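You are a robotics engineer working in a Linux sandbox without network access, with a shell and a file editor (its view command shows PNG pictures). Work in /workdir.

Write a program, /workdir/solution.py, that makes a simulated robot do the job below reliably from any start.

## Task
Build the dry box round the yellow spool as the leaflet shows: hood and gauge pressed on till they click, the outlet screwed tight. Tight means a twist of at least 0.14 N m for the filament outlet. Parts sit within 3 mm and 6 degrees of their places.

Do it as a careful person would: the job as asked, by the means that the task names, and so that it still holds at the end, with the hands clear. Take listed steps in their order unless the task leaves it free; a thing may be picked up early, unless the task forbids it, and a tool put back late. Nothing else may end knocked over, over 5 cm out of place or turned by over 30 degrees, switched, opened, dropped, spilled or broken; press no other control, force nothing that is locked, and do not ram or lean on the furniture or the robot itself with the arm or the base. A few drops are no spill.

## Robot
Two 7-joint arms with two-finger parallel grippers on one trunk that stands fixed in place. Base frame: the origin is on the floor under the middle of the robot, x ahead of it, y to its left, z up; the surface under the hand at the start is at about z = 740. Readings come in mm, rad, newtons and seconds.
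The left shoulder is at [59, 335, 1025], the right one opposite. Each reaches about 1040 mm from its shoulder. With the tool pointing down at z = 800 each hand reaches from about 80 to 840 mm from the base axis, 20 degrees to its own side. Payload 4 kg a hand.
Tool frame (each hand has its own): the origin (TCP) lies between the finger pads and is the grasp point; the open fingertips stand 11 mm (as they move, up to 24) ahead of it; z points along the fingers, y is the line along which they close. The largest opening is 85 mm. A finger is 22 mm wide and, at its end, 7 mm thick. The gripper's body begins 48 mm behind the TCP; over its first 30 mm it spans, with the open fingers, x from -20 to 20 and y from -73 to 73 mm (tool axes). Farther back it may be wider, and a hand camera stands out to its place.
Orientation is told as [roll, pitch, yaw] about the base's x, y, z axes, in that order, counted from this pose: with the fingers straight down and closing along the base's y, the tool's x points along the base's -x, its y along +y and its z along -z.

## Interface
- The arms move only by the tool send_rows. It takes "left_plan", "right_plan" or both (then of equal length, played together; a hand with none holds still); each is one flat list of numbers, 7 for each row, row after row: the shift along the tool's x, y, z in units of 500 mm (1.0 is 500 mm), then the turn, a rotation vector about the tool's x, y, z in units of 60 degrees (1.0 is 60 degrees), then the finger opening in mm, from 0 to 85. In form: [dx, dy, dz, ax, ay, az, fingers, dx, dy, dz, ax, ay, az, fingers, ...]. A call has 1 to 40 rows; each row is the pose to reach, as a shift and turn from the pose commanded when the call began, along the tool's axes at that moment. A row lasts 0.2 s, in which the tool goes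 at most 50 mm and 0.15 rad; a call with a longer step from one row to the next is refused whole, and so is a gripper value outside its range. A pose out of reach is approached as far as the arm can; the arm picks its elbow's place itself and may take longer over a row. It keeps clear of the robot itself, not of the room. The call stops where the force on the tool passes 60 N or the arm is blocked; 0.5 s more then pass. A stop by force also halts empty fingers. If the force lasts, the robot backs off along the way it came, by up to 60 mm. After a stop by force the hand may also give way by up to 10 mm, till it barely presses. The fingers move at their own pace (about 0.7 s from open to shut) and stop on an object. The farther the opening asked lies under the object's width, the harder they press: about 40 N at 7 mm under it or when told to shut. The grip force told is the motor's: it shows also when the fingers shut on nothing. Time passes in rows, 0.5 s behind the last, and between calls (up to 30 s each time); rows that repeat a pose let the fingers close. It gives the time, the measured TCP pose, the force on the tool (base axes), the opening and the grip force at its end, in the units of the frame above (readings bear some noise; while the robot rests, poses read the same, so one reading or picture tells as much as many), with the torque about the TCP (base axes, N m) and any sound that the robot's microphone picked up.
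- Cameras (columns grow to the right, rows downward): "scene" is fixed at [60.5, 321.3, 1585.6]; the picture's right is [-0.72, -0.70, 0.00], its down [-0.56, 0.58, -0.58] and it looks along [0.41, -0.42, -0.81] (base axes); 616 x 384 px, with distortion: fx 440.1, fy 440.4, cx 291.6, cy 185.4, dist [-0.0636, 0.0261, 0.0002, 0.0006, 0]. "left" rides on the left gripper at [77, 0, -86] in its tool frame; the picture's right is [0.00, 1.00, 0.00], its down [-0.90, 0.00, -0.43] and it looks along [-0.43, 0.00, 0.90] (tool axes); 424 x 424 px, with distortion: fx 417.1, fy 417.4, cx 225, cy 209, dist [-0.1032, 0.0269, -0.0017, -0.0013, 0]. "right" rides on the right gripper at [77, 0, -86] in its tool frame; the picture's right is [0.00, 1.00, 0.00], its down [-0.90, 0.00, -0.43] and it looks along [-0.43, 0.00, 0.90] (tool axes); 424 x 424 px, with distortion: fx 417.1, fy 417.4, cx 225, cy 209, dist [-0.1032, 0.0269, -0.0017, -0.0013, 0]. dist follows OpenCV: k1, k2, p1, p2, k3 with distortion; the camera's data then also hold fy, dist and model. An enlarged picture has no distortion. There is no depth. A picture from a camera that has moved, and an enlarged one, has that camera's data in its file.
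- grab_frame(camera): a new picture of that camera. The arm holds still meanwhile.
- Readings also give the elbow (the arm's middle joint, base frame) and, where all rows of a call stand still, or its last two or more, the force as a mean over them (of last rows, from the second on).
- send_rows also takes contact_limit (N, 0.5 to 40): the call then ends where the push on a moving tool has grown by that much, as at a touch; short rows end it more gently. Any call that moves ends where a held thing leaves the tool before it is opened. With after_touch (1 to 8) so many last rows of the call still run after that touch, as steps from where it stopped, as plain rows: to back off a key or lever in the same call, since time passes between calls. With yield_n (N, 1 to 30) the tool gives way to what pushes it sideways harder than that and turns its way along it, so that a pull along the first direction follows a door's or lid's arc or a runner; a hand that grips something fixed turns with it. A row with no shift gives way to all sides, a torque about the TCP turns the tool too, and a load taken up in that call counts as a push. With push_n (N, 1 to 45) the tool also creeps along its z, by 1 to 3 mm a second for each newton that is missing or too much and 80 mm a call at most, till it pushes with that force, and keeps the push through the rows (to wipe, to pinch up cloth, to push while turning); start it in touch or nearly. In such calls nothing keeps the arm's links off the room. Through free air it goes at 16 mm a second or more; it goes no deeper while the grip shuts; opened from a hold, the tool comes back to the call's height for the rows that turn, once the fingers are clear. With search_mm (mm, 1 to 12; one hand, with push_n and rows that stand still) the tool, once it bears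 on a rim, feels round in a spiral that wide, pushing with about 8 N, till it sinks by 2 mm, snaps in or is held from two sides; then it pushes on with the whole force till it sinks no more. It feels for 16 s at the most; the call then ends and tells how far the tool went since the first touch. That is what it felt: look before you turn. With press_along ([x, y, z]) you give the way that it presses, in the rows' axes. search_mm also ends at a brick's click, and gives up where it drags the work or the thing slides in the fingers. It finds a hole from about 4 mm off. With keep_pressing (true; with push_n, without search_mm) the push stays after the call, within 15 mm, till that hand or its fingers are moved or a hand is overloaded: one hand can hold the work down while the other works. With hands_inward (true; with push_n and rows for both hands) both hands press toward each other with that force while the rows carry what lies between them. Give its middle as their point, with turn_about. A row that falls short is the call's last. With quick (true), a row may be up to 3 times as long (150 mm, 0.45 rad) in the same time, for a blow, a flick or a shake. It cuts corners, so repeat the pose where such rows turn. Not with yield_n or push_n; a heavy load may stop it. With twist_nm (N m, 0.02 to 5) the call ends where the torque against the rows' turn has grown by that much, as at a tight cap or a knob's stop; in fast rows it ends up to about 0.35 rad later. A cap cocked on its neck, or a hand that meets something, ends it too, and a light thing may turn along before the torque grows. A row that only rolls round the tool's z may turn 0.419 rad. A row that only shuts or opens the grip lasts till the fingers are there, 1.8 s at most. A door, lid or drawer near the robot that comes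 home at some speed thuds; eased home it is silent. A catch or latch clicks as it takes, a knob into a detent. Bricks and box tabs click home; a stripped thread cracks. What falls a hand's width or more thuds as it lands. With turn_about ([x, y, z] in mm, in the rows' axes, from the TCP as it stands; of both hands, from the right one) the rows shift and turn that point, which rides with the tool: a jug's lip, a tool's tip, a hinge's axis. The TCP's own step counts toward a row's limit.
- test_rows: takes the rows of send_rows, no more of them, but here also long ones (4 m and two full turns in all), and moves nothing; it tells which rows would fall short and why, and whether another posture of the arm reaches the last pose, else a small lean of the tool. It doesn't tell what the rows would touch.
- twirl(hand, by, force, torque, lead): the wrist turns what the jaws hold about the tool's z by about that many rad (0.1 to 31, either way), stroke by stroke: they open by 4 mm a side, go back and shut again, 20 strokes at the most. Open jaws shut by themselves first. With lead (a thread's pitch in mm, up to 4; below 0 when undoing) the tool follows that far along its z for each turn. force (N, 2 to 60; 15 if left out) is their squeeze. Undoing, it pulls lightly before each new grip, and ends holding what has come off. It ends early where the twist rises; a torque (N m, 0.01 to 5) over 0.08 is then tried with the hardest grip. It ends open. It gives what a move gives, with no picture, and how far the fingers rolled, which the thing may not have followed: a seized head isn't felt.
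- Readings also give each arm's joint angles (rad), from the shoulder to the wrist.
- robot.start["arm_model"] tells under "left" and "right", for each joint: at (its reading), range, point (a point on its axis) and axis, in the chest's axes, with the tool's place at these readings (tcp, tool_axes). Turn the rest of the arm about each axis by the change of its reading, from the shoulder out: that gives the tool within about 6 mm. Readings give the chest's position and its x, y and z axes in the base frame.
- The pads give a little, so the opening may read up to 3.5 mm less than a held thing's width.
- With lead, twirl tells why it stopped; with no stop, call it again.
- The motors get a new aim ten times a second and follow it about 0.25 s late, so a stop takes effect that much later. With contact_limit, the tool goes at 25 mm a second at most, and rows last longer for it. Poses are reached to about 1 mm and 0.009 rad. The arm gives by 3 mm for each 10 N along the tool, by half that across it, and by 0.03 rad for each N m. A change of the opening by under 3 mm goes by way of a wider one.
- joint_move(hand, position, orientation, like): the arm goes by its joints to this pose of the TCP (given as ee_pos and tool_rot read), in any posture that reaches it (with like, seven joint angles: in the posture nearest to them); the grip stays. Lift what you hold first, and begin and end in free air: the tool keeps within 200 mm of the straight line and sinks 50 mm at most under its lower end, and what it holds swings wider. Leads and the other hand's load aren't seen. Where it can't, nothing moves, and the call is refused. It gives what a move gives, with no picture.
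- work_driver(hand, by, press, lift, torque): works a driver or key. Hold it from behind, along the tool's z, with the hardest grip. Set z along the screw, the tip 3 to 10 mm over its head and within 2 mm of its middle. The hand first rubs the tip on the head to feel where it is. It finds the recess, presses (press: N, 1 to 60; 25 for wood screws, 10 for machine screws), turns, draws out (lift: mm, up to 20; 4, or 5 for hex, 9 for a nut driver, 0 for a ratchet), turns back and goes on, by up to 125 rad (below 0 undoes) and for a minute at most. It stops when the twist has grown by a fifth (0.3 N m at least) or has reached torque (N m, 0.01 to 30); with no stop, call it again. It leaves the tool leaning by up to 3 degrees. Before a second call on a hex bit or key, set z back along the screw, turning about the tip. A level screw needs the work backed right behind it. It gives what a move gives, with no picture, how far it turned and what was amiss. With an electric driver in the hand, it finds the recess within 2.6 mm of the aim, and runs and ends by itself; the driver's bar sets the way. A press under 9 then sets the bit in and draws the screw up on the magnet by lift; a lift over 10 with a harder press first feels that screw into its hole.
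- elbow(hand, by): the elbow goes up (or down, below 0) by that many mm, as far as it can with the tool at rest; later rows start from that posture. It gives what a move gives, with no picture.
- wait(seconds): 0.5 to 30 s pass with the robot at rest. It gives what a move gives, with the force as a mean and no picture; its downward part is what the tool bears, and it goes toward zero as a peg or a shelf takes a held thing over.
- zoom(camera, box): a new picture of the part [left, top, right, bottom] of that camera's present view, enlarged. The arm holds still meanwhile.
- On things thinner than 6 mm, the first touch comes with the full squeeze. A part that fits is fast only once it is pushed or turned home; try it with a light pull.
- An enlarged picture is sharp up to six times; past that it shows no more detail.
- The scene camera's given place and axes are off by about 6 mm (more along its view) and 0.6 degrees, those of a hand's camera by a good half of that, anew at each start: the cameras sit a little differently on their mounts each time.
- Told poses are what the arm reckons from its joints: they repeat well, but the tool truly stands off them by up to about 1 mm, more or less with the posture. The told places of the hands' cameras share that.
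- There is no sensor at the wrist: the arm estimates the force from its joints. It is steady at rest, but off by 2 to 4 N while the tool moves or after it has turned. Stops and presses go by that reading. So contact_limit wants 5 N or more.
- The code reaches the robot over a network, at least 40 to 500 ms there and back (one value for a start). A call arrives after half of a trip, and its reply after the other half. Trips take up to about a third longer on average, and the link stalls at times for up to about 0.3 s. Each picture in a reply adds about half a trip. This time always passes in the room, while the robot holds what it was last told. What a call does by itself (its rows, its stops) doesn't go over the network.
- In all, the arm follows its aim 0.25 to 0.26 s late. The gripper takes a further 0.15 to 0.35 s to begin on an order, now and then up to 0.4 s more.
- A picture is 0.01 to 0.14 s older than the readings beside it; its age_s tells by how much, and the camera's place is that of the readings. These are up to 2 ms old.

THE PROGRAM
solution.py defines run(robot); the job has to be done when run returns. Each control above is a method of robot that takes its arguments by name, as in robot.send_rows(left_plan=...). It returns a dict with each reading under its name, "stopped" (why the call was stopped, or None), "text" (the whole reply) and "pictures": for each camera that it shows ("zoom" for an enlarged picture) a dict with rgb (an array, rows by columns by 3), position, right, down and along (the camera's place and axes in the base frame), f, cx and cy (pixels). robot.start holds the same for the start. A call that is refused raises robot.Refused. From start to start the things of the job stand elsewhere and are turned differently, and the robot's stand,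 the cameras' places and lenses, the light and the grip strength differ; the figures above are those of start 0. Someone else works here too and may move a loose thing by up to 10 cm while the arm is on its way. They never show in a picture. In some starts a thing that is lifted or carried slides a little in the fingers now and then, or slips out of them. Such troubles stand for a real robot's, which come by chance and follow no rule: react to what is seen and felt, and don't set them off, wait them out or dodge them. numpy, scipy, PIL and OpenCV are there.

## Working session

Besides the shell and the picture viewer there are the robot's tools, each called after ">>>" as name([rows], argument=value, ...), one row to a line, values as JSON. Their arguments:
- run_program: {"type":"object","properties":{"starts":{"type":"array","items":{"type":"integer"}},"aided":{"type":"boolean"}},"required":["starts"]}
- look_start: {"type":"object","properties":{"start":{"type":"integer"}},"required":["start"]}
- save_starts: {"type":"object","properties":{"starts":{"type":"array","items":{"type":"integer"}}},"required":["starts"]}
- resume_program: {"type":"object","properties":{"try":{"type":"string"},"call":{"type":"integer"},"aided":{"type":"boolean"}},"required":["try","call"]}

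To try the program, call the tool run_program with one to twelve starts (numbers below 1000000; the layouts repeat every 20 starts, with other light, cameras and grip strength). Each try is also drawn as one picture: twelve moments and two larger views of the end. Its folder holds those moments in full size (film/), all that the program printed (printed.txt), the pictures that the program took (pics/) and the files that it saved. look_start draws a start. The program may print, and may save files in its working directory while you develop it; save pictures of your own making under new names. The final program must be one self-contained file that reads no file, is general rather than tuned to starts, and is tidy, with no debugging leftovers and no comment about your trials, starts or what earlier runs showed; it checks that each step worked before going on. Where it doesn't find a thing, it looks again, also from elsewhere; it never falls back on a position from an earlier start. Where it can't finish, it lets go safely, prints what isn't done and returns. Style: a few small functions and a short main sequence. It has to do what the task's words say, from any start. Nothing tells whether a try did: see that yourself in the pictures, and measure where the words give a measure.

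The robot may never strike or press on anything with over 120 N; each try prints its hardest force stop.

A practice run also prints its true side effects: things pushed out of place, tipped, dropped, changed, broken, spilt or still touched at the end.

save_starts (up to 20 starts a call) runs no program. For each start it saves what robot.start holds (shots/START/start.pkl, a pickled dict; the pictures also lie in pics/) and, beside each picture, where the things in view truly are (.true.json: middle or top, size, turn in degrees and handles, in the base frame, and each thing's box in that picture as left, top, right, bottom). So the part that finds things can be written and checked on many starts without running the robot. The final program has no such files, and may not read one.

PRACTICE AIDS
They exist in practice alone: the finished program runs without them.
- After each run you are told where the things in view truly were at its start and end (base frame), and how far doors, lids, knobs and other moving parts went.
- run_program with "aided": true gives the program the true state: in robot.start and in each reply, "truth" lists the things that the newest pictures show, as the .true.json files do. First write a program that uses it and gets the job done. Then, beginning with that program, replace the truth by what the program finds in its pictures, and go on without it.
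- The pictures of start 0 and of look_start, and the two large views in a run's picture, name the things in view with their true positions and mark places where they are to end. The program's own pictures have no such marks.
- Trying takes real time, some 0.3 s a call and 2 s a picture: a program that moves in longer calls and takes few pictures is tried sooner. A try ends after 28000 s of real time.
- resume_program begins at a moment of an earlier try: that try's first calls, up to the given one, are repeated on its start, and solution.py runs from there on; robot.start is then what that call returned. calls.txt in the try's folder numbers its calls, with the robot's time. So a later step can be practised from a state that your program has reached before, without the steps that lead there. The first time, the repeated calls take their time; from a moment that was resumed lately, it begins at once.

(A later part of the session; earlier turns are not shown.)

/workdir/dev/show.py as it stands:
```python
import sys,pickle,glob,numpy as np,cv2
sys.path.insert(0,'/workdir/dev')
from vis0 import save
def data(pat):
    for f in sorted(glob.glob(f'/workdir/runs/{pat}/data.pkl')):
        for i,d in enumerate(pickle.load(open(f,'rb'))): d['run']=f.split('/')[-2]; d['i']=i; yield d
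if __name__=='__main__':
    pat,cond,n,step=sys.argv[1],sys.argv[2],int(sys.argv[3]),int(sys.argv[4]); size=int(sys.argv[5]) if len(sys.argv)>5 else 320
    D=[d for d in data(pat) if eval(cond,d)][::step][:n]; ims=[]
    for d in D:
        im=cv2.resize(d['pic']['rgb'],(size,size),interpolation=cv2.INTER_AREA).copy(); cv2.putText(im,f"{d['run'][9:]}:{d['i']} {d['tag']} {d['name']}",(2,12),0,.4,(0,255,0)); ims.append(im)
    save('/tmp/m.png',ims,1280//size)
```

```bash
cd /workdir/src; cat c_parts.py e_job.py
```

```text
# ---------------------------------------------------------------- the things

def turns(n, axis_z=0.0, pitches=(0,), rolls=(0,)):
    """Even turns about the vertical, each with these tips about a point at the given height."""
    return [pose(z=axis_z, yaw=a, pitch=b, roll=c) @ pose(z=-axis_z)
            for a, b, c in product(np.arange(n) * 2 * PI / n, pitches, rolls)]


@dataclass
class Kind:
    size: tuple                 # length, width and height
    rest: float = 0.0           # its underside above the table, as it is laid out
    grasp: tuple = (0, 0, 0)    # where the TCP holds it
    turns: list = None          # turns that leave it the same
    width: float = 0.0          # between the pads
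    release: float = 0.0        # the opening that lets it go
    over: float = 45.0          # this high above its seat it clears the work
    entry: float = 12.0         # from this high above its seat it may touch
    creep: float = 2.5          # the length of one step down from there
    click: float = 0.0          # if it clicks home: the hardest push to try, in N
    pace: float = 21.0          # how far it is carried in one row


KINDS = {
    'base': Kind((168, 84, 40)),
    'leaflet': Kind((420, 193, 265)),
    'chock': Kind((112, 64, 26)),
    'stand': Kind((36, 36, 14)),
    'pod': Kind((44, 44, 18), 0, (0, 0, 30), turns(24), 44, 52, 45, 9),
    'roller': Kind((64, 26, 26), 0, (0, 0, 32), turns(2, 13, rolls=(0, -0.22, 0.22)), 20, 27, 35, 13),
    'spool': Kind((140, 44, 140), 7, (0, 0, 128), turns(2, 70, (0, -0.3, 0.3, -0.55, 0.55)), 44, 62, 35, 9, pace=11),
    'hood': Kind((161, 77, 200), 0, (4, 0, 202.5), turns(1), 16, 40, 176, 14, 2.5, 24),
    'gauge': Kind((45, 45, 19), 0, (0, 0, 31.5), turns(24), 45, 55, 45, 11, 1.4, 10),
    'outlet': Kind((26, 26, 31), 0, (0, 0, 32), turns(24), 26, 36, 40, 7, 1.4),
}


@dataclass
class Hold:
    """A way to take a part."""
    cost: float
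    arm: Arm
    hand: np.ndarray    # the hand's pose
    grip: np.ndarray    # the part's pose in the hand
    width: float        # between the pads
    final: bool         # whether the part can be fitted from this hold, or only set aside


@dataclass(eq=False)
class Thing:
    name: str
    host: 'Thing' = None                        # what it goes onto
    seats: list = field(default_factory=list)   # its equally good places, in the host's frame
    T: np.ndarray = None                        # where it was last seen
    seat: np.ndarray = None                     # the place it has been fitted to

    @property
    def kind(self):
        return KINDS[self.name]

    def top(self, points, margin):
        """How high it reaches at each of these places, if it is widened by the margin."""
        length, width, height = self.kind.size
        if self.name == 'leaflet':  # its origin is under its front edge, from where it leans back
            x, y = np.moveaxis(apply(inv(self.T), points)[..., :2], -1, 0)
            inside = (abs(x) < length / 2 + margin) & (y > -margin)
            return np.where(inside, TABLE + np.minimum(2 * (y + margin), height), -np.inf)
        level = pose(*self.T[:3, 3], yaw_of(self.T))
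        corners = apply(inv(level) @ self.T, block(length, width, 0, height))
        local = apply(inv(level), points)[..., :2]
        inside = ((local > corners.min(0)[:2] - margin) & (local < corners.max(0)[:2] + margin)).all(-1)
        return np.where(inside, self.T[2, 3] + corners[:, 2].max(), -np.inf)


def kit():
    """The base, and the parts in the order of the leaflet."""
    base = Thing('base')
    hood = Thing('hood', base, [pose(z=10, yaw=a) for a in (0, PI)])
    return base, [
        Thing('pod', base, [pose(z=10, yaw=a + b) for a in (-PI / 2, PI / 2) for b in (0, -0.25, 0.25)]),
        *[Thing('roller', base, [pose(x, 0, 21, a) for x in (-42, 42) for a in (-PI / 2, PI / 2)]) for _ in range(2)],
        Thing('spool', base, [pose(z=32) @ turn for turn in KINDS['spool'].turns]),
        hood,
        Thing('gauge', hood, [pose(-50, 0, 171.5, a + b) for a in (0, PI) for b in (0, -0.3, 0.3, -0.6, 0.6)]),
        Thing('outlet', hood, [pose(54.4, 0, 177, a + PI / 4) for a in (0, PI)])]


# ---------------------------------------------------------------- the job

class Job:
    def __init__(self, robot):
        self.robot = robot
        self.arms = [Arm(robot, 'left'), Arm(robot, 'right')]
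        self.base, self.parts = kit()
        self.things = [self.base, *self.parts, Thing('leaflet'), Thing('chock'), Thing('stand')]

    # ---- choosing and moving

    def built(self):
        return [self.base] + [p for p in self.parts if p.seat is not None]

    def floor(self, arm, hands, opening, margin, ignore=()):
        """For each pose, the TCP's height at which the hand or its load would touch something below."""
        shape = np.concatenate(hand_blocks(opening, 4))
        if arm.load:
            length, width, height = arm.load.kind.size
            shape = np.r_[shape, apply(arm.grip, block(length, width, 0, height, n=4))]
        points = np.array([apply(H, shape) for H in hands])
        tops = [t.top(points, margin) for t in self.things if t.T is not None and t is not arm.load and t not in ignore]
        below = np.max([np.full(points.shape[:2], TABLE + 1), *tops], axis=0)
        return (below - points[..., 2]).max(axis=1) + np.array(hands)[:, 2, 3]

    def cost(self, arm, hand, opening, ignore):
        """How awkward it is for this arm to come down to this pose."""
        stretch, twist = arm.stretch(hand), arm.twist(hand)
        crowded = sum(penalty for margin, penalty in ((2, 1000), (10, 100), (18, 40), (30, 15))
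                      if self.floor(arm, [hand], opening, margin, ignore)[0] > hand[2, 3] + 0.01)
        return (1000 * (not arm.reaches(hand)) + crowded + 0.6 * max(0, stretch - 630) + 3 * max(0, 280 - stretch)
                + 100 * norm(lean_of(hand)) + 200 * max(0, 0.5 - min(twist, 2 * PI - twist))
                + 2 * abs(twist - arm.twist(arm.T)))

    def best_seat(self, arm, part, grip):
        """The cost and the pose, in the host's frame, of the handiest free seat."""
        taken = [p.seat[:3, 3] for p in self.parts if p.seat is not None and p.name == part.name]
        options = []
        for seat in part.seats:
            if all(norm(seat[:3, 3] - t) > 1 for t in taken):
                hand = part.host.T @ seat @ inv(grip)
                strokes = (0, -PI / 4, -PI / 2) if part.name == 'outlet' else (0,)
                cost = max(self.cost(arm, hand @ pose(yaw=a), part.kind.release, [part, *self.built()]) for a in strokes)
                options.append((cost + self.later_cost(part, part.host.T @ seat), seat))
        return min(options, key=lambda o: o[0])

    def later_cost(self, part, T):
        """How far the arms would have to stretch for what goes onto this part, with it at T."""
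        return sum(min(max(0, a.stretch(raised(T @ p.seats[0], 40)) - 640, a.stretch(raised(p.T, 40)) - 680) for a in self.arms)
                   for p in self.parts if p.host is part and p.T is not None)

    def free_place(self, arm, part, grip, width):
        """The cost and the pose of a place on the table where the part would stand upright and clear of the rest."""
        spots = np.array(list(product(range(320, 600, 30), range(-240, 250, 30), [TABLE + part.kind.rest])))
        others = [t for t in self.things if t.T is not None and t is not part]
        crowded = sum(penalty * (t.top(spots, margin + 0.25 * t.kind.size[2]) > 0)
                      for t in others for margin, penalty in ((35, 2000), (55, 300), (80, 60)))
        spot = spots[np.argmin(crowded + norm(spots - part.T[:3, 3], axis=1))]
        places = [pose(*spot) @ turn for turn in turns(12)]
        return min(((self.cost(arm, T @ inv(grip), width + 12, [part]), T) for T in places), key=lambda o: o[0])

    def holds(self, part, arms, final):
        """The plain holds of a part, or the slanted and crosswise ones that get it out of a tight or fallen place."""
        kind, slants = part.kind, (0, -0.3, 0.3, -0.55, 0.55, -0.8, 0.8)
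        ways = [(pose(*kind.grasp, side), kind.width) for side in ((0, PI) if part.name == 'hood' else (0,))]
        if not final and kind.size[2] < 40:
            ways = [(slant @ pose(*kind.grasp), kind.width) for slant in turns(1, 15, slants)]
            if part.name == 'roller':
                ways += [(pose(yaw=PI / 2) @ slant @ pose(z=26), 64) for slant in turns(1, 13, slants)]
        for arm, (local, width) in product(arms, ways):
            grip = inv(local)
            placing = (self.best_seat(arm, part, grip)[0] + 12 * abs(yaw_of(local)) if final else
                       self.free_place(arm, part, grip, width)[0] / 4 + 90)
            for turn in kind.turns if placing < 300 else ():
                hand = part.T @ turn @ local
                yield Hold(placing + self.cost(arm, hand, width + 17, [part]), arm, hand, grip, width, final)

    def plan(self, part, arms):
        holds = list(self.holds(part, arms, True))
        if all(h.cost > 140 for h in holds):
            holds += self.holds(part, arms, False)
        if all(h.cost >= 1000 for h in holds):
            raise Trouble(f'no hand can take the {part.name}')
        return min(holds, key=lambda h: h.cost)

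    def route(self, arm, goal):
        """The way to the goal. A load goes low and round other things; an empty hand goes over them."""
        aside = np.cross((goal - arm.aim)[:3, 3], [0, 0, 1])
        options = []
        for bow in (0, -0.1, 0.1, -0.2, 0.2, -0.35, 0.35) if arm.load else (0,):
            way = arm.sweep(goal, bow * aside)
            z = self.floor(arm, way, arm.opening, 22 if arm.load else 70) + 14
            z = np.max([z, np.r_[z[1:], z[-1]], np.r_[z[0], z[:-1]]], axis=0)
            low, high = sorted((arm.aim[2, 3], goal[2, 3]))
            z = np.maximum(np.minimum(np.maximum.accumulate(z), np.maximum.accumulate(z[::-1])[::-1]), low if arm.load else high)
            way[:, 2, 3] = z
            astray = bow and any(arm.stretch(T) < 290 or T[0, 3] < 230 or T[1, 3] > 300 or not arm.reaches(T) for T in way[3:-3])
            options.append((np.mean(z - low + 50) * (1 + 2.7 * bow ** 2) + 1000 * astray, way))
        return min(options, key=lambda o: o[0])[1]

    def travel(self, arm, goal):
        for other in self.arms:
            if other is not arm and goal is not arm.parking and norm((other.T - other.parking)[:3, 3]) > 20:
                self.travel(other, other.parking)
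        near = norm((goal - arm.aim)[:2, 3]) < 35 and abs(wrap(yaw_of(goal) - yaw_of(arm.aim))) < 0.3
        arm.go(*([] if near else self.route(arm, goal)), goal)
        if norm((arm.T - arm.leaned(goal))[:3, 3]) > 12:
            raise Trouble(f'the {arm.name} hand fell short')

    # ---- taking a part

    def approach(self, part):
        """Close in on the part, looking from high up and from near, until it is right under a hand."""
        arms, near = self.arms, False
        for _ in range(8):
            hold = self.plan(part, arms)
            x, y, z = hold.hand[:3, 3]
            self.travel(hold.arm, hold.hand @ pose(z=65) if near else pose(x, y, max(z + 130, 1000), yaw_of(hold.hand)) @ pose(x=-30))
            before = part.T
            if not self.spot(hold.arm, part, near):
                if not near:
                    self.survey([part])
                arms, near = self.arms, False
            elif norm((part.T - before)[:3, 3]) > 15:
                arms, near = self.arms, False
            elif near:
                return self.plan(part, arms)
            else:
                arms, near = [hold.arm], True
        raise Trouble(f'the {part.name} could not be closed in on')

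    def pick(self, part):
        hold = self.approach(part)
        arm, hand = hold.arm, hold.hand
        if norm((hand - arm.aim)[:3, :3]) > 0.2:
            self.travel(arm, hand @ pose(z=65))
        arm.go(hand @ pose(z=50), hand @ pose(z=24), step=8, opening=hold.width + 17)
        if arm.go(hand, step=6, contact_limit=10) and arm.T[2, 3] > hand[2, 3] + 2:
            raise Trouble(f'the fingers met something on the way to the {part.name}')
        arm.fingers(0)
        arm.load, arm.grip = part, hold.grip
        if abs(arm.width - hold.width) > 3.5:
            raise Trouble(f'the fingers missed the {part.name}')
        arm.go(raised(arm.aim, 16), step=8)
        return hold

    def set_aside(self, hold, part):
        """Stand the part upright on a free spot, to be taken afresh."""
        arm, place = hold.arm, self.free_place(hold.arm, part, hold.grip, hold.width)[1]
        self.travel(arm, raised(place, 22) @ inv(arm.grip))
        self.lower(arm, part, place, 12)
        self.let_go(arm, part, hold.width + 12)
        self.withdraw(arm)

    # ---- fitting a part

    def line_up(self, arm, part):
        """Carry the part over its seat and measure both. Returns the seat in the host's frame."""
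        for _ in range(5):
            seat = self.best_seat(arm, part, arm.grip)[1]
            hover = raised(part.host.T @ seat, part.kind.over) @ inv(arm.grip)
            self.travel(arm, self.host_view(arm, part, hover))
            self.check_grip(arm)
            before = part.host.T
            if not self.spot(arm, part.host, True):
                self.survey([part.host])
            elif norm((part.host.T - before)[:3, 3]) < 10:
                return seat
        raise Trouble(f'the {part.host.name} could not be lined up with')

    def host_view(self, arm, part, hover):
        """From where the camera sees the host past the part in the hand."""
        if part.name == 'spool':
            return max((raised(hover, 30) @ pose(y=y) for y in (-75, 75)),
                       key=lambda H: -self.cost(arm, H, 44, self.built()))
        return raised(hover, 0 if part.name == 'hood' else 35)

    def lower(self, arm, part, target, entry):
        """Creep down until the part clicks or bears. Returns how far it stands above the target."""
        hand = target @ inv(arm.grip)
        if entry:
            arm.go(raised(hand, entry + 3), step=12)
            arm.go(raised(hand, entry))
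        rest, arm.heard = arm.lift_force, []
        while True:
            arm.follow([raised(arm.aim, -part.kind.creep * k) for k in (0.5, 1, 1, 1)], pressing=True)
            proud, lag = arm.T[2, 3] - hand[2, 3], arm.T[2, 3] - arm.aim[2, 3]
            push = max(5.0, part.kind.click * (proud < 2.5))
            if 'snap' in arm.heard or arm.lift_force - rest > push or lag > 1.3 * push or proud < -8:
                return proud

    def insert(self, arm, part):
        for nudge in (0, 1, -1):
            seat = self.line_up(arm, part)
            target = part.host.T @ seat @ pose(x=nudge)
            hover = raised(target, part.kind.over)
            arm.go(raised(hover, max(0, (arm.aim @ arm.grip - hover)[2, 3])) @ inv(arm.grip), hover @ inv(arm.grip))
            if part.name == 'hood':
                arm.go(*[raised(target, z) @ inv(arm.grip) for z in (130, 90, 45)], step=15)
            self.check_grip(arm)
            proud = self.lower(arm, part, target, part.kind.entry)
            if 'snap' in arm.heard if part.kind.click else proud < 1.6:
                return seat
            arm.go(hover @ inv(arm.grip), step=12)
        raise Trouble(f'the {part.name} does not go into its place')

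    def let_go(self, arm, part, opening=None):
        arm.follow([raised(arm.aim, (arm.T - arm.aim)[2, 3] * k) for k in (0.4, 0.8)], pressing=True)
        arm.fingers(opening or part.kind.release, pressing=True)
        part.T, arm.load, arm.grip = arm.T @ arm.grip, None, np.eye(4)

    def withdraw(self, arm):
        arm.go(arm.aim @ pose(z=45), step=15)
        arm.go(raised(arm.aim, 35), opening=85)

    def click_hood_again(self, hood):
        """Take the hood by its handle where it sits, and press it home."""
        hold = self.approach(hood)
        arm = hold.arm
        arm.go(raised(hold.hand, 40), hold.hand, step=12, opening=hood.kind.release)
        arm.fingers(0)
        arm.load, arm.grip = hood, hold.grip
        for lift in (0, 6):
            self.lower(arm, hood, hood.host.T @ hood.seat, lift)
            if 'snap' in arm.heard:
                break
        self.let_go(arm, hood)
        self.withdraw(arm)
        if 'snap' not in arm.heard:
            raise Trouble('the hood does not click again')

    def screw_tight(self, arm, part):
        """Start the thread while the outlet is still held, then twirl it until the twist stops the wrist."""
        arm.follow([raised(arm.aim @ pose(yaw=-a), -a / 4) for a in np.linspace(0, PI / 2, 13)], pressing=True)
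        self.let_go(arm, part)
        for _ in range(6):
            stroke_end = part.host.T @ part.seat @ pose(z=31, yaw=-PI / 2)
            if 'pop' in arm.heard:
                self.withdraw(arm)
                self.click_hood_again(part.host)
                self.travel(arm, raised(stroke_end, 60))
                self.spot(arm, part.host, True)
                stroke_end = part.host.T @ part.seat @ pose(z=31, yaw=-PI / 2)
                arm.go(raised(stroke_end, 25), opening=38)
                arm.heard = []
            arm.go(stroke_end, step=8)
            reply = arm.read(self.robot.twirl(hand=arm.name, by=25.0, force=4.0, torque=0.18, lead=1.5))
            arm.aim = arm.T
            if 'twist' in reply['text'] and reply['fingers rolled'] < 0.3 and 'pop' not in arm.heard:
                return
        raise Trouble('the outlet does not get tight')

    def fit(self, part):
        hold = self.pick(part)
        if not hold.final:
            self.set_aside(hold, part)
            hold = self.pick(part)
            if not hold.final:
                self.set_aside(hold, part)
                raise Trouble('it still stands awkwardly')
        arm = hold.arm
        self.check_grip(arm)
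        part.seat = self.insert(arm, part)
        if part.name == 'outlet':
            self.screw_tight(arm, part)
        else:
            self.let_go(arm, part)
        self.withdraw(arm)
        self.check_seated(arm, part)

    def back_off(self):
        for arm in self.arms:
            if norm((arm.T - arm.parking)[:3, 3]) > 20:
                if arm.load:
                    arm.load.T = pose(*arm.T[:2, 3], TABLE, yaw_of(arm.T @ arm.grip))
                arm.load, arm.grip, arm.aim = None, np.eye(4), arm.T
                arm.fingers(min(85, arm.width + 14))
                self.withdraw(arm)

    def build(self, part):
        for _ in range(4):
            try:
                return self.fit(part)
            except Trouble as trouble:
                print(f'Trying the {part.name} again: {trouble}')
                part.seat = None
                self.back_off()
        raise Trouble(f'the {part.name} is not fitted')

    def clear_hands(self):
        for arm in self.arms:
            self.travel(arm, arm.parking)


def run(robot):
    job = Job(robot)
    try:
        job.get_ready()
        for part in job.parts:
            job.build(part)
    except Trouble as trouble:
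        print('Not done:', trouble)
        return
    job.clear_hands()
```

```bash
cd /workdir/src; cat d_see.py z_aided.py; cd ../dev; ls; cat v1.py v2.py
```

```text
# ---------------------------------------------------------------- pictures

def hull(pixels):
    return cv2.convexHull(pixels.astype(np.float32), returnPoints=False)[:, 0]


def paint(image, pixels, value=1.0):
    corners = np.clip(pixels[hull(pixels)], -4000, 4000)
    return cv2.fillConvexPoly(image, np.round(corners * 8).astype(np.int32), value, shift=3)


def sample(image, pixels, outside=np.nan):
    return map_coordinates(image, [pixels[..., 1], pixels[..., 0]], order=1, cval=outside)


class View:
    """A picture from a hand's camera, and where things fall in it."""

    def __init__(self, arm, picture):
        self.rgb = cv2.GaussianBlur(picture['rgb'].astype(np.float32), (0, 0), 0.7)
        self.f, self.centre = picture['f'], np.array([picture['cx'], picture['cy']])
        self.hand = arm.T.copy()
        self.hand[:3, :3] = np.transpose([picture[k] for k in ('right', 'down', 'along')]) @ CAMERA[:3, :3].T
        self.camera = self.hand @ arm.camera
        self.hidden = np.zeros(self.rgb.shape[:2], np.float32)

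    def project(self, points):
        q = apply(inv(self.camera), points)
        return self.f * q[..., :2] / np.maximum(q[..., 2:], 5) + self.centre

    def scale(self, point):
        """Pixels to a mm at this place."""
        return self.f / norm(point - self.camera[:3, 3])

    def outline(self, points, spacing=4):
        """Places along the outline of a convex solid, and the outward normals in the picture."""
        u = self.project(points)
        a = hull(u)
        b = np.roll(a, -1)
        side = u[b] - u[a]
        length = norm(side, axis=1)
        end = np.cumsum(length)
        s = np.arange(spacing / 2, end[-1], max(spacing, end[-1] / 600))
        k = np.searchsorted(end, s)
        t = ((end[k] - s) / length[k])[:, None]
        return points[a[k]] * t + points[b[k]] * (1 - t), side[k, ::-1] * [1, -1] / length[k, None]

    def edges(self, T, marks, reach):
        """Look across the marks' outlines for their edges: places, normals, offsets in pixels, contrasts."""
        found = []
        for mark in marks:
            places, normals = self.outline(apply(T, mark.points))
            u, covered = self.project(places), self.hidden.copy()
            for points in mark.behind:
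                paint(covered, self.project(apply(T, points)))
            steps = np.arange(-reach - 1.5, reach + 1.6, 0.5)
            across = u[:, None] + normals[:, None] * steps[:, None]
            values = sample(self.rgb @ np.float32(mark.edge), across)
            fall = np.nan_to_num(values[:, :-4] - values[:, 4:]) * (sample(covered, across[:, 2:-2], 1) < 0.01)
            steps, i = steps[2:-2], np.arange(len(u))
            k = np.clip(np.argmax(fall * np.exp(-(steps / reach) ** 2), axis=1), 1, len(steps) - 2)
            a, b, c = fall[i, k - 1], fall[i, k], fall[i, k + 1]
            offset = steps[k] + 0.25 * np.clip((a - c) / np.minimum(a - 2 * b + c, -1e-6), -3, 3)
            seen = sample(covered, u, 1) < 0.01
            found.append([v[seen] for v in (places, normals, offset, np.maximum(b, 0) * (b > 0.97 * np.maximum(a, c)))])
        return [np.concatenate(v) for v in zip(*found)]


def refine(sights, marks, slack, reaches):
    """Move the marks onto their edges. Each sight is a view and the pose in it of the marks' frame.

    The slack tells how freely that frame may shift along, and turn about, each of its axes. Returns
    the frame's move, the share of the outlines that lies on edges, and the doubt left in each axis.
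    """
    move, state = np.eye(4), np.zeros(6)
    for reach in np.repeat(reaches, 2):
        rows, errors, weights = [], [], []
        for view, T in sights:
            T = T @ move
            radius = max(2.0, reach * view.scale(T[:3, 3] if norm((T - view.camera)[:3, 3]) > 30 else view.hand[:3, 3]))
            places, normals, offsets, contrasts = view.edges(T, marks, radius)
            q = apply(inv(view.camera), places)
            pull = np.c_[normals, -(normals * q[:, :2]).sum(1) / q[:, 2]] * view.f / q[:, 2:] @ view.camera[:3, :3].T @ T[:3, :3]
            rows.append(np.c_[pull, np.cross(apply(inv(T), places), pull)] / radius * 4)
            errors.append(offsets / radius * 4)
            weights.append(contrasts ** 2 / (contrasts ** 2 + FAINT ** 2))
        J, e, w = map(np.concatenate, (rows, errors, weights))
        step = np.zeros(6)
        for _ in range(6):
            W = J.T * (0.2 * w / (1 + (e - J @ step) ** 2) ** 2)
            spread = inv(W @ J + np.diag(1 / np.square(slack)))
            step = spread @ (W @ e - state / np.square(slack))
        state += step
        move = turned(np.eye(4), state[3:], np.zeros(3))
        move[:3, 3] = state[:3]
    return move, np.sum(w * (abs(e - J @ step) < 2)) / (len(w) + 5), np.sqrt(np.diag(spread))


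# ================================================================ development hooks
import pickle, time, traceback
ANOM = Rotation.from_matrix([[0, 1, 0], [-.9026, 0, -.4305], [-.4305, 0, .9026]]).as_matrix()
NAMES = {'base': 'dry box base', 'pod': 'desiccant pod', 'roller': 'spool roller', 'spool': 'small filament spool', 'hood': 'dry box hood',
         'gauge': 'humidity gauge', 'outlet': 'filament outlet', 'leaflet': 'dry box leaflet', 'chock': 'spool chock', 'stand': 'outlet stand'}
DATA, LOG, TRUTH, JL = [], [], {}, []
np.set_printoptions(suppress=True, linewidth=200)
def log(*a): LOG.append(' '.join(str(x) for x in a))
def true_pose(name, t):
    h = {'roller': 13, 'outlet': 14, 'leaflet': 133}.get(name, KINDS[name].size[2] / 2); yaw = np.radians(t['yaw'])
    if name == 'roller' and t['centre'][2] < 760: yaw += PI / 2
    if name in ('pod', 'gauge', 'outlet'): yaw = 0
    T = pose(*t['centre'][:2], t['centre'][2] - h, yaw)
    return T @ pose(y=-96) if name == 'leaflet' else T
def snap(job, arm, tag, thing=None, box=(0, 0, 424, 424)):
    o = job.robot.zoom(camera=arm.name, box=[int(b) for b in box]); p = o['pictures']['zoom']
    DATA.append(dict(tag=tag, name=thing and thing.name, guess=thing and thing.T, hand=arm.name, T=arm.T, width=arm.width, load=arm.load and arm.load.name,
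                     grip=arm.grip, pic=p, truth=o['truth'], box=box, time=job.robot.now))
    for n, full in NAMES.items():
        ts = [t for t in o['truth'] if t['name'] == full]
        if ts and n != 'roller' and not (arm.load and arm.load.name == n) and tag != 'seated':
            if n in TRUTH and norm(np.subtract(TRUTH[n]['centre'], ts[0]['centre'])) > 4 and [x for x in job.things if x.name == n][0].seat is None: log('   MOVED', n, TRUTH[n]['centre'], ts[0]['centre'], ts[0]['yaw'], ts[0]['tilt'], 'seen at', tag, job.robot.now)
        if ts: TRUTH[n] = ts[0]
    return o['truth']
def window(arm, pts, margin):
    R = arm.T[:3, :3] * TO_TOOL; C = arm.T[:3, 3] + R @ [77, 0, -87]; q = (pts - C) @ (ANOM @ R.T).T
    u = q[:, :2] / q[:, 2:] * 400 + [218, 210]; m = margin / q[:, 2].mean() * 400
    lo, hi = np.clip(u.min(0) - m, 0, 424), np.clip(u.max(0) + m, 0, 424); r = np.clip((hi - lo).max() / 2, 36, 212); c = np.clip((lo + hi) / 2, r, 424 - r)
    return [*(c - r), *(c + r)]
def nearest(job, thing, truth, T):
    c = [true_pose(thing.name, t) for t in truth if t['name'] == NAMES[thing.name]]
    if thing.name == 'roller' and T is not None and T[2, 3] < 745: c = [x for x in c if x[2, 3] < 745]
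    return min(c, key=lambda x: norm((x - T)[:3, 3])) if c else None
def spot(job, arm, thing, near):
    l, w, h = thing.kind.size
    truth = snap(job, arm, 'near' if near else 'far', thing, window(arm, apply(thing.T, block(l, w, 0, h)), 18) if near else (0, 0, 424, 424))
    if arm.load and arm.load.name in ('gauge', 'outlet'): snap(job, arm, 'seat', thing, window(arm, apply(thing.T @ arm.load.seats[0], disc(arm.load.kind.size[0], 5)), 15))
    T = nearest(job, thing, truth, thing.T)
    if T is None or norm((T - thing.T)[:3, 3]) > 130: return False
    t = min([t for t in truth if t['name'] == NAMES[thing.name]], key=lambda t: norm(t['centre'] - T[:3, 3]))
    if abs(t['tilt'] - 90 * (thing.name in ('roller', 'spool'))) > 20: log('FALLEN', t); fallen(job, arm, thing, T); raise SystemError('fallen')
    if norm((T - thing.T)[:3, 3]) > 4: log('   shifted', thing.name, (T - thing.T)[:3, 3], 'near' if near else 'far')
    thing.T = T
    return True
def fallen(job, arm, thing, T):
    thing.T = raised(T, 740 - T[2, 3]); l, w, h = thing.kind.size
    for z in (1000, max(850, 780 + h)):
        job.travel(arm, pose(*T[:2, 3], z, arm.azimuth(T) + 2.2)); snap(job, arm, 'fallen', thing)
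    snap(job, arm, 'fallen', thing, window(arm, apply(thing.T, block(l, w, 0, h)), 18))
def check_grip(job, arm):
    part = arm.load; l, w, h = part.kind.size; part.T = arm.T @ arm.grip
    truth = snap(job, arm, 'held', part, (0, 0, 424, 424) if part.name in ('hood', 'spool') else window(arm, apply(part.T, block(l, w, 0, h)), 10))
    ts = [t for t in truth if t['name'] == NAMES[part.name]]
    t = min(ts, key=lambda t: norm(t['centre'] - part.T[:3, 3])) if ts else None
    h = {'roller': 13, 'outlet': 14}.get(part.name, h / 2)
    d = t and apply(inv(arm.T), np.array(t['centre'])) - apply(arm.grip, np.array([0, 0, h]))
    log('  held', part.name, 'w', arm.width, t and np.round(d, 1), t and t['tilt'], 'z', round(arm.T[2, 3]), 't', job.robot.now)
    if abs(arm.width - part.kind.width) > 3: part.T = raised(part.T, 740 + part.kind.rest - part.T[2, 3]); raise Trouble(f'lost the {part.name}')
    if t and norm(d) > 1.6: arm.grip = pose(*(d * (abs(d) > 1.2))) @ arm.grip; log('   SLID', part.name, np.round(d, 1), t['tilt'])
def check_seated(job, arm, part):
    truth = snap(job, arm, 'seated', part)
    snap(job, arm, 'seated', part, window(arm, apply(part.T, block(*part.kind.size[:2], 0, part.kind.size[2])), 12))
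    host = nearest(job, part.host, truth, part.host.T); T = nearest(job, part, truth, part.T)
    log('SEATED', part.name, np.round((inv(host) @ T)[:3, 3], 1), arm.heard, 't', job.robot.now); part.host.T = host
    if part.name == 'hood': part.T = T
def survey(job, things=None):
    for y, yaw in ((170, 0.1), (330, -0.7)):
        for arm in job.arms:
            arm.go(pose(290, y * arm.side, 1190, yaw * arm.side))
            truth = snap(job, arm, 'survey') + [t for t in job.robot.start['truth'] if 'leaflet' in t['name']]
            if not things: [snap(job, arm, 'fingers', None, b) for b in ((0, 264, 160, 424), (264, 264, 424, 424))]
            for n in NAMES:
                for t in [t for t in truth if t['name'] == NAMES[n]]:
                    T = true_pose(n, t); same = [x for x in (things or job.things) if x.name == n]
                    free = [x for x in same if x.T is None or things and n != 'roller']
                    if free and all(x.T is None or norm((x.T - T)[:3, 3]) > 5 for x in same): free[0].T = T
    log('survey', [(t.name, t.T is not None) for t in job.things if t.T is None])
def get_ready(job):
    for arm in job.arms:
        [snap(job, arm, 'fingers', None, b) for b in ((0, 264, 160, 424), (264, 264, 424, 424))]
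        arm.go(raised(arm.aim, max(0, 1070 - arm.T[2, 3])))
        arm.swing_to(pose(400, 260 * arm.side, 1100, 0.2 * arm.side))
    survey(job)
Job.spot, Job.check_grip, Job.check_seated, Job.survey, Job.get_ready = spot, check_grip, check_seated, survey, get_ready
def traced(cls, name, show):
    f = getattr(cls, name)
    def g(self, *a, **k):
        out = f(self, *a, **k); show(self, a, out); return out
    setattr(cls, name, g)
traced(Job, 'lower', lambda j, a, o: log('  lower', a[1].name, a[0].name, 'proud', round(o, 1), 'F', a[0].lift_force, 'lag', np.round((a[0].T - a[0].aim)[:3, 3], 1), a[0].heard, 'stretch', round(a[0].stretch(a[0].T))))
traced(Job, 'approach', lambda j, a, o: log('PICK', a[0].name, o.arm.name, np.round(o.hand[:3, 3]), 'twist', round(o.arm.twist(o.hand), 2), 'lean', round(norm(lean_of(o.hand)), 2), 'cost', round(o.cost), o.final, 't', j.robot.now))
class Spy:
    def __init__(s, robot): s.r = robot; s.start = robot.start; s.Refused = robot.Refused; s.now = 0; s.n = 0
    def __getattr__(s, name):
        def f(**k):
            o = getattr(s.r, name)(**k); s.now = o.get('time', s.now); s.n += 1
            odd = [l[:110] for l in o['text'].split('\n') if not l.startswith(('time', 'left_', 'right_', 'chest', 'stops so', 'strokes')) and 'joints allow' not in l]
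            if name != 'zoom':
                h = 'left' if 'left' in str(k) else 'right'; JL.append(f"{s.n} {name[:5]} {h[0]} {np.round(o[h + '_ee_pos']).astype(int)} {np.round(o[h + '_tool_rot'], 2)} q {np.round(o[h + '_joint angles'], 2)} {np.round(o.get(h + '_elbow', 0)).astype(int)}")
            if name != 'zoom' and odd: log('     ', s.n, name, odd, s.now, o['left_ee_pos'] if 'left' in str(k) else o['right_ee_pos'])
            return o
        return f
_run = run
def run(robot):
    t0 = time.time()
    try: _run(Spy(robot))
    except SystemError: print('fallen')
    except Exception: traceback.print_exc()
    finally:
        pickle.dump(DATA, open('data.pkl', 'wb')); open('log.txt', 'w').write('\n'.join(LOG) + '\n'); open('joints.txt', 'w').write('\n'.join(JL) + '\n'); print('real', round(time.time() - t0), 'pics', len(DATA))
dbg.py
e1.py
e10.py
e11.py
e12.py
e13.py
e14.py
e15.py
e2.py
e3.py
e4.py
e5.py
e6.py
e7.py
e8.py
e9.py
fake.py
lay.py
lib0.py
show.py
t1.py
t2.py
t3.py
t4.py
t5.py
t6.py
t7.py
t8.py
t9.py
v1.py
v2.py
v3.py
v4.py
v5.py
v6.py
vis0.py
why.py
x1.py
x2.py
x3.py
x4.py
x_head.py
import sys,pickle,time,types
sys.path.insert(0,'/workdir/dev')
from show import data
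from vis0 import save
for f in ('a_head','b_arm','c_parts','d_see'): exec(open(f'/workdir/src/{f}.py').read())
np.set_printoptions(precision=2,suppress=True,linewidth=200)
CAMERA=np.eye(4); CAMERA[:3,:3]=Rotation.from_matrix(np.array([[0,1,0],[.9026,0,.4305],[.4305,0,-.9026]]).T).as_matrix(); CAMERA[:3,3]=-77,0,87
FAINT=4
@dataclass
class Mark:
    points: np.ndarray
    edge: tuple
    behind: list=()
def pad(side):
    a=np.linspace(0,PI/2,7); prof=[(s*(6.1+4.9*np.cos(t)),-6.1-4.9*np.sin(t)) for s in(-1,1) for t in a]+[(-11,22),(11,22)]
    return np.array([[x,side*y,z] for x,z in prof for y in (42.67,49.27)])
def drawm(v,T,marks,im=None,col=(0,255,0)):
    im=np.ascontiguousarray(np.clip(255*(v.rgb/255)**.7,0,255).astype(np.uint8)) if im is None else im
    for m in marks:
        u=v.project(apply(T,m.points)); cv2.polylines(im,[np.round(np.clip(u[hull(u)],-3000,3000)*16).astype(np.int32)],True,col,1,cv2.LINE_AA,4)
    return im
def calibrate(views):
    knuckles=[block(24,12,1,34,0,s*54.5) for s in(-1,1)]+[block(40,32,22,50,0,s*57) for s in(-1,1)]
    marks=[Mark(apply(inv(CAMERA),pad(s)),(-1,0,.5),[apply(inv(CAMERA),k) for k in knuckles]) for s in(-1,1)]
    best=None
    for dx,dy in product((-4,0,4),repeat=2):
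        S=pose(dx,dy); m,share,doubt=refine([(v,v.camera@S) for v in views],marks,[4,4,4,.01,.01,.01],(4,2,1))
        if best is None or share>best[0]: best=share,S@m
    m,share,doubt=refine([(v,v.camera@best[1]) for v in views],marks,[4,4,4,.01,.01,.01],(1,.5,.4))
    return best[1]@m,share,doubt,marks
if __name__=='__main__':
    D=list(data('02[456]*')); CAL={}; ims=[]
    for run in sorted({d['run'] for d in D}):
        for h in('left','right'):
            vs=[View(types.SimpleNamespace(T=d['T'],camera=CAMERA),d['pic']) for d in D if d['run']==run and d['hand']==h and d['tag']=='fingers']
            t=time.time(); M,share,doubt,marks=calibrate(vs); CAL[run,h]=CAMERA@inv(M); E=inv(M)
            print(run,h[0],E[:3,3],Rotation.from_matrix(E[:3,:3]).as_rotvec()*1000,round(share,2),doubt*[1,1,1,1e3,1e3,1e3],round(time.time()-t,1))
            if len(ims)<6: ims.append(drawm(vs[len(ims)],vs[len(ims)].camera@M,marks))
    pickle.dump(CAL,open('/tmp/cal.pkl','wb')); save('/tmp/m.png',ims,3)
exec(open('/workdir/dev/v1.py').read().split("\nif __name__")[0])
NAMES = {'base': 'dry box base', 'pod': 'desiccant pod', 'roller': 'spool roller', 'spool': 'small filament spool', 'hood': 'dry box hood',
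         'gauge': 'humidity gauge', 'outlet': 'filament outlet', 'leaflet': 'dry box leaflet', 'chock': 'spool chock', 'stand': 'outlet stand'}
def true_pose(name, t):
    h = {'roller': 13, 'outlet': 14, 'leaflet': 133}.get(name, KINDS[name].size[2] / 2); yaw = np.radians(t['yaw'])
    if name == 'roller' and t['centre'][2] < 760 or name=='roller' and 0: yaw += PI / 2
    elif name=='roller': yaw+=PI/2
    T = pose(*t['centre'][:2], t['centre'][2] - h, yaw)
    return T @ pose(y=-96) if name == 'leaflet' else T
CAL=pickle.load(open('/tmp/cal.pkl','rb'))
D=list(data('02[456]*')); WOOD={}
for d in D:
    if d['tag']=='survey': WOOD.setdefault((d['run'],d['hand']),[]).append(d['pic']['rgb'][90:300:3,100:320:3].reshape(-1,3))
for k,v in WOOD.items():
    v=np.concatenate(v[:2]).astype(float); r=v[:,0]/(v[:,2]+1); WOOD[k]=np.median(v[(r>1.3)&(r<2.6)],0)
def view(d):
    v=View(types.SimpleNamespace(T=d['T'],camera=CAL[d['run'],d['hand']]),d['pic']); v.raw=v.rgb; v.rgb=v.rgb/WOOD[d['run'],d['hand']].astype(np.float32)
    for b in hand_blocks(d['width'])[:6]: paint(v.hidden,v.project(apply(v.hand,b)))
    return v
def drawm(v,T,marks,im=None,col=(0,255,0)):
    im=np.ascontiguousarray(np.clip(255*(v.raw/255)**.7,0,255).astype(np.uint8)) if im is None else im
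    for m in marks:
        u=v.project(apply(T,m.points)); cv2.polylines(im,[np.round(np.clip(u[hull(u)],-3000,3000)*16).astype(np.int32)],True,col,1,cv2.LINE_AA,4)
    return im
FAINT=.03
def across(P): return P[:,[1,0,2]]
WHITE,ORANGE,RED,BLUE,DARK,YELLOW,BRASS=(-.4,0,1),(1,0,-1),(1,-1,0),(-1,0,1),(-1,0,.4),(0,1,-1),(1,0,-.5)
def M(P,e,*behind): return Mark(P,e,behind)
lid,body=disc(44,16,18),disc(43.4,0,16)
fl=[wheel(26,13,s*24,s*25.5) for s in(-1,1)]; barrel=wheel(20,13,-24,24); pins=[wheel(8,13,s*25,s*32) for s in(-1,1)]
flanges=[across(wheel(140,70,s*19.5,s*22)) for s in(-1,1)]; wound=across(wheel(126,70,-19.5,19.5))
forks=[block(18,6,10,40,x,y) for x in(-42,42) for y in(-29,29)]
handle=block(36,16,175.5,200,4)
MARKS={'pod':[M(lid,WHITE),M(body,ORANGE,lid)],
 'roller':[M(fl[0],RED,barrel,*pins),M(fl[1],RED,barrel,*pins),M(barrel,RED,*fl)],
 'gauge':[M(disc(45,8,19),WHITE)],
 'outlet':[M(disc(26,9,21),BLUE,disc(12,21,30.5)),M(disc(11,26,30.5),(0,0,-1))],
 'base':[M(block(168,84,0,10),DARK,block(154,70,10,19),*forks)],
 'spool':[M(across(wheel(140,70,-22,22)),DARK),M(wound,YELLOW)],
 'hood':[M(disc(49,175.5,178,x=-50),WHITE),M(disc(22,175.5,179,x=54.4),BRASS),M(handle,(-.5,-.5,0))]}
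if __name__=='__main__':
    ims=[]
    for name in sys.argv[1].split(','):
      for tags in (('near',),('far',),('survey',)):
        E=[]
        for d in D:
            if d['tag'] not in tags or d['load'] or d['tag']!='survey' and d['name']!=name and name!='base': continue
            for t in d['truth']:
                if t['name']!=NAMES[name] or t['centre'][2]>742+KINDS[name].size[2]/2+KINDS[name].rest or abs(t['tilt']-90*(name in('roller','spool')))>3: continue
                v=view(d); T=true_pose(name,t); u=v.project(apply(T,block(*KINDS[name].size[:2],175*(name=='hood'),KINDS[name].size[2])))
                if (u<-20).any() or (u>444).any(): continue
                m,share,doubt=refine([(v,T)],MARKS[name],[5,5,.01,1e-4,1e-4,.1 if name in('roller','base','spool','hood') else 1e-4],(4,2,1,.5))
                dv=(T@m-T)[:3,3]@v.hand[:3,:3]
                if share>.4 or tags!=('survey',): E.append([*dv[:2],np.degrees(yaw_of(m)),share])
                if tags==('near',) and len(E)%3==1 and sum(n==name for n,_ in ims)<2: ims.append((name,drawm(v,T@m,MARKS[name])))
        if E: E=np.array(E); print(name,tags,len(E),'mean',E.mean(0),'sd',E.std(0),'max',abs(E).max(0)[:3],'min share',E[:,3].min().round(2))
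    save('/tmp/m.png',[i for _,i in ims],3)
```

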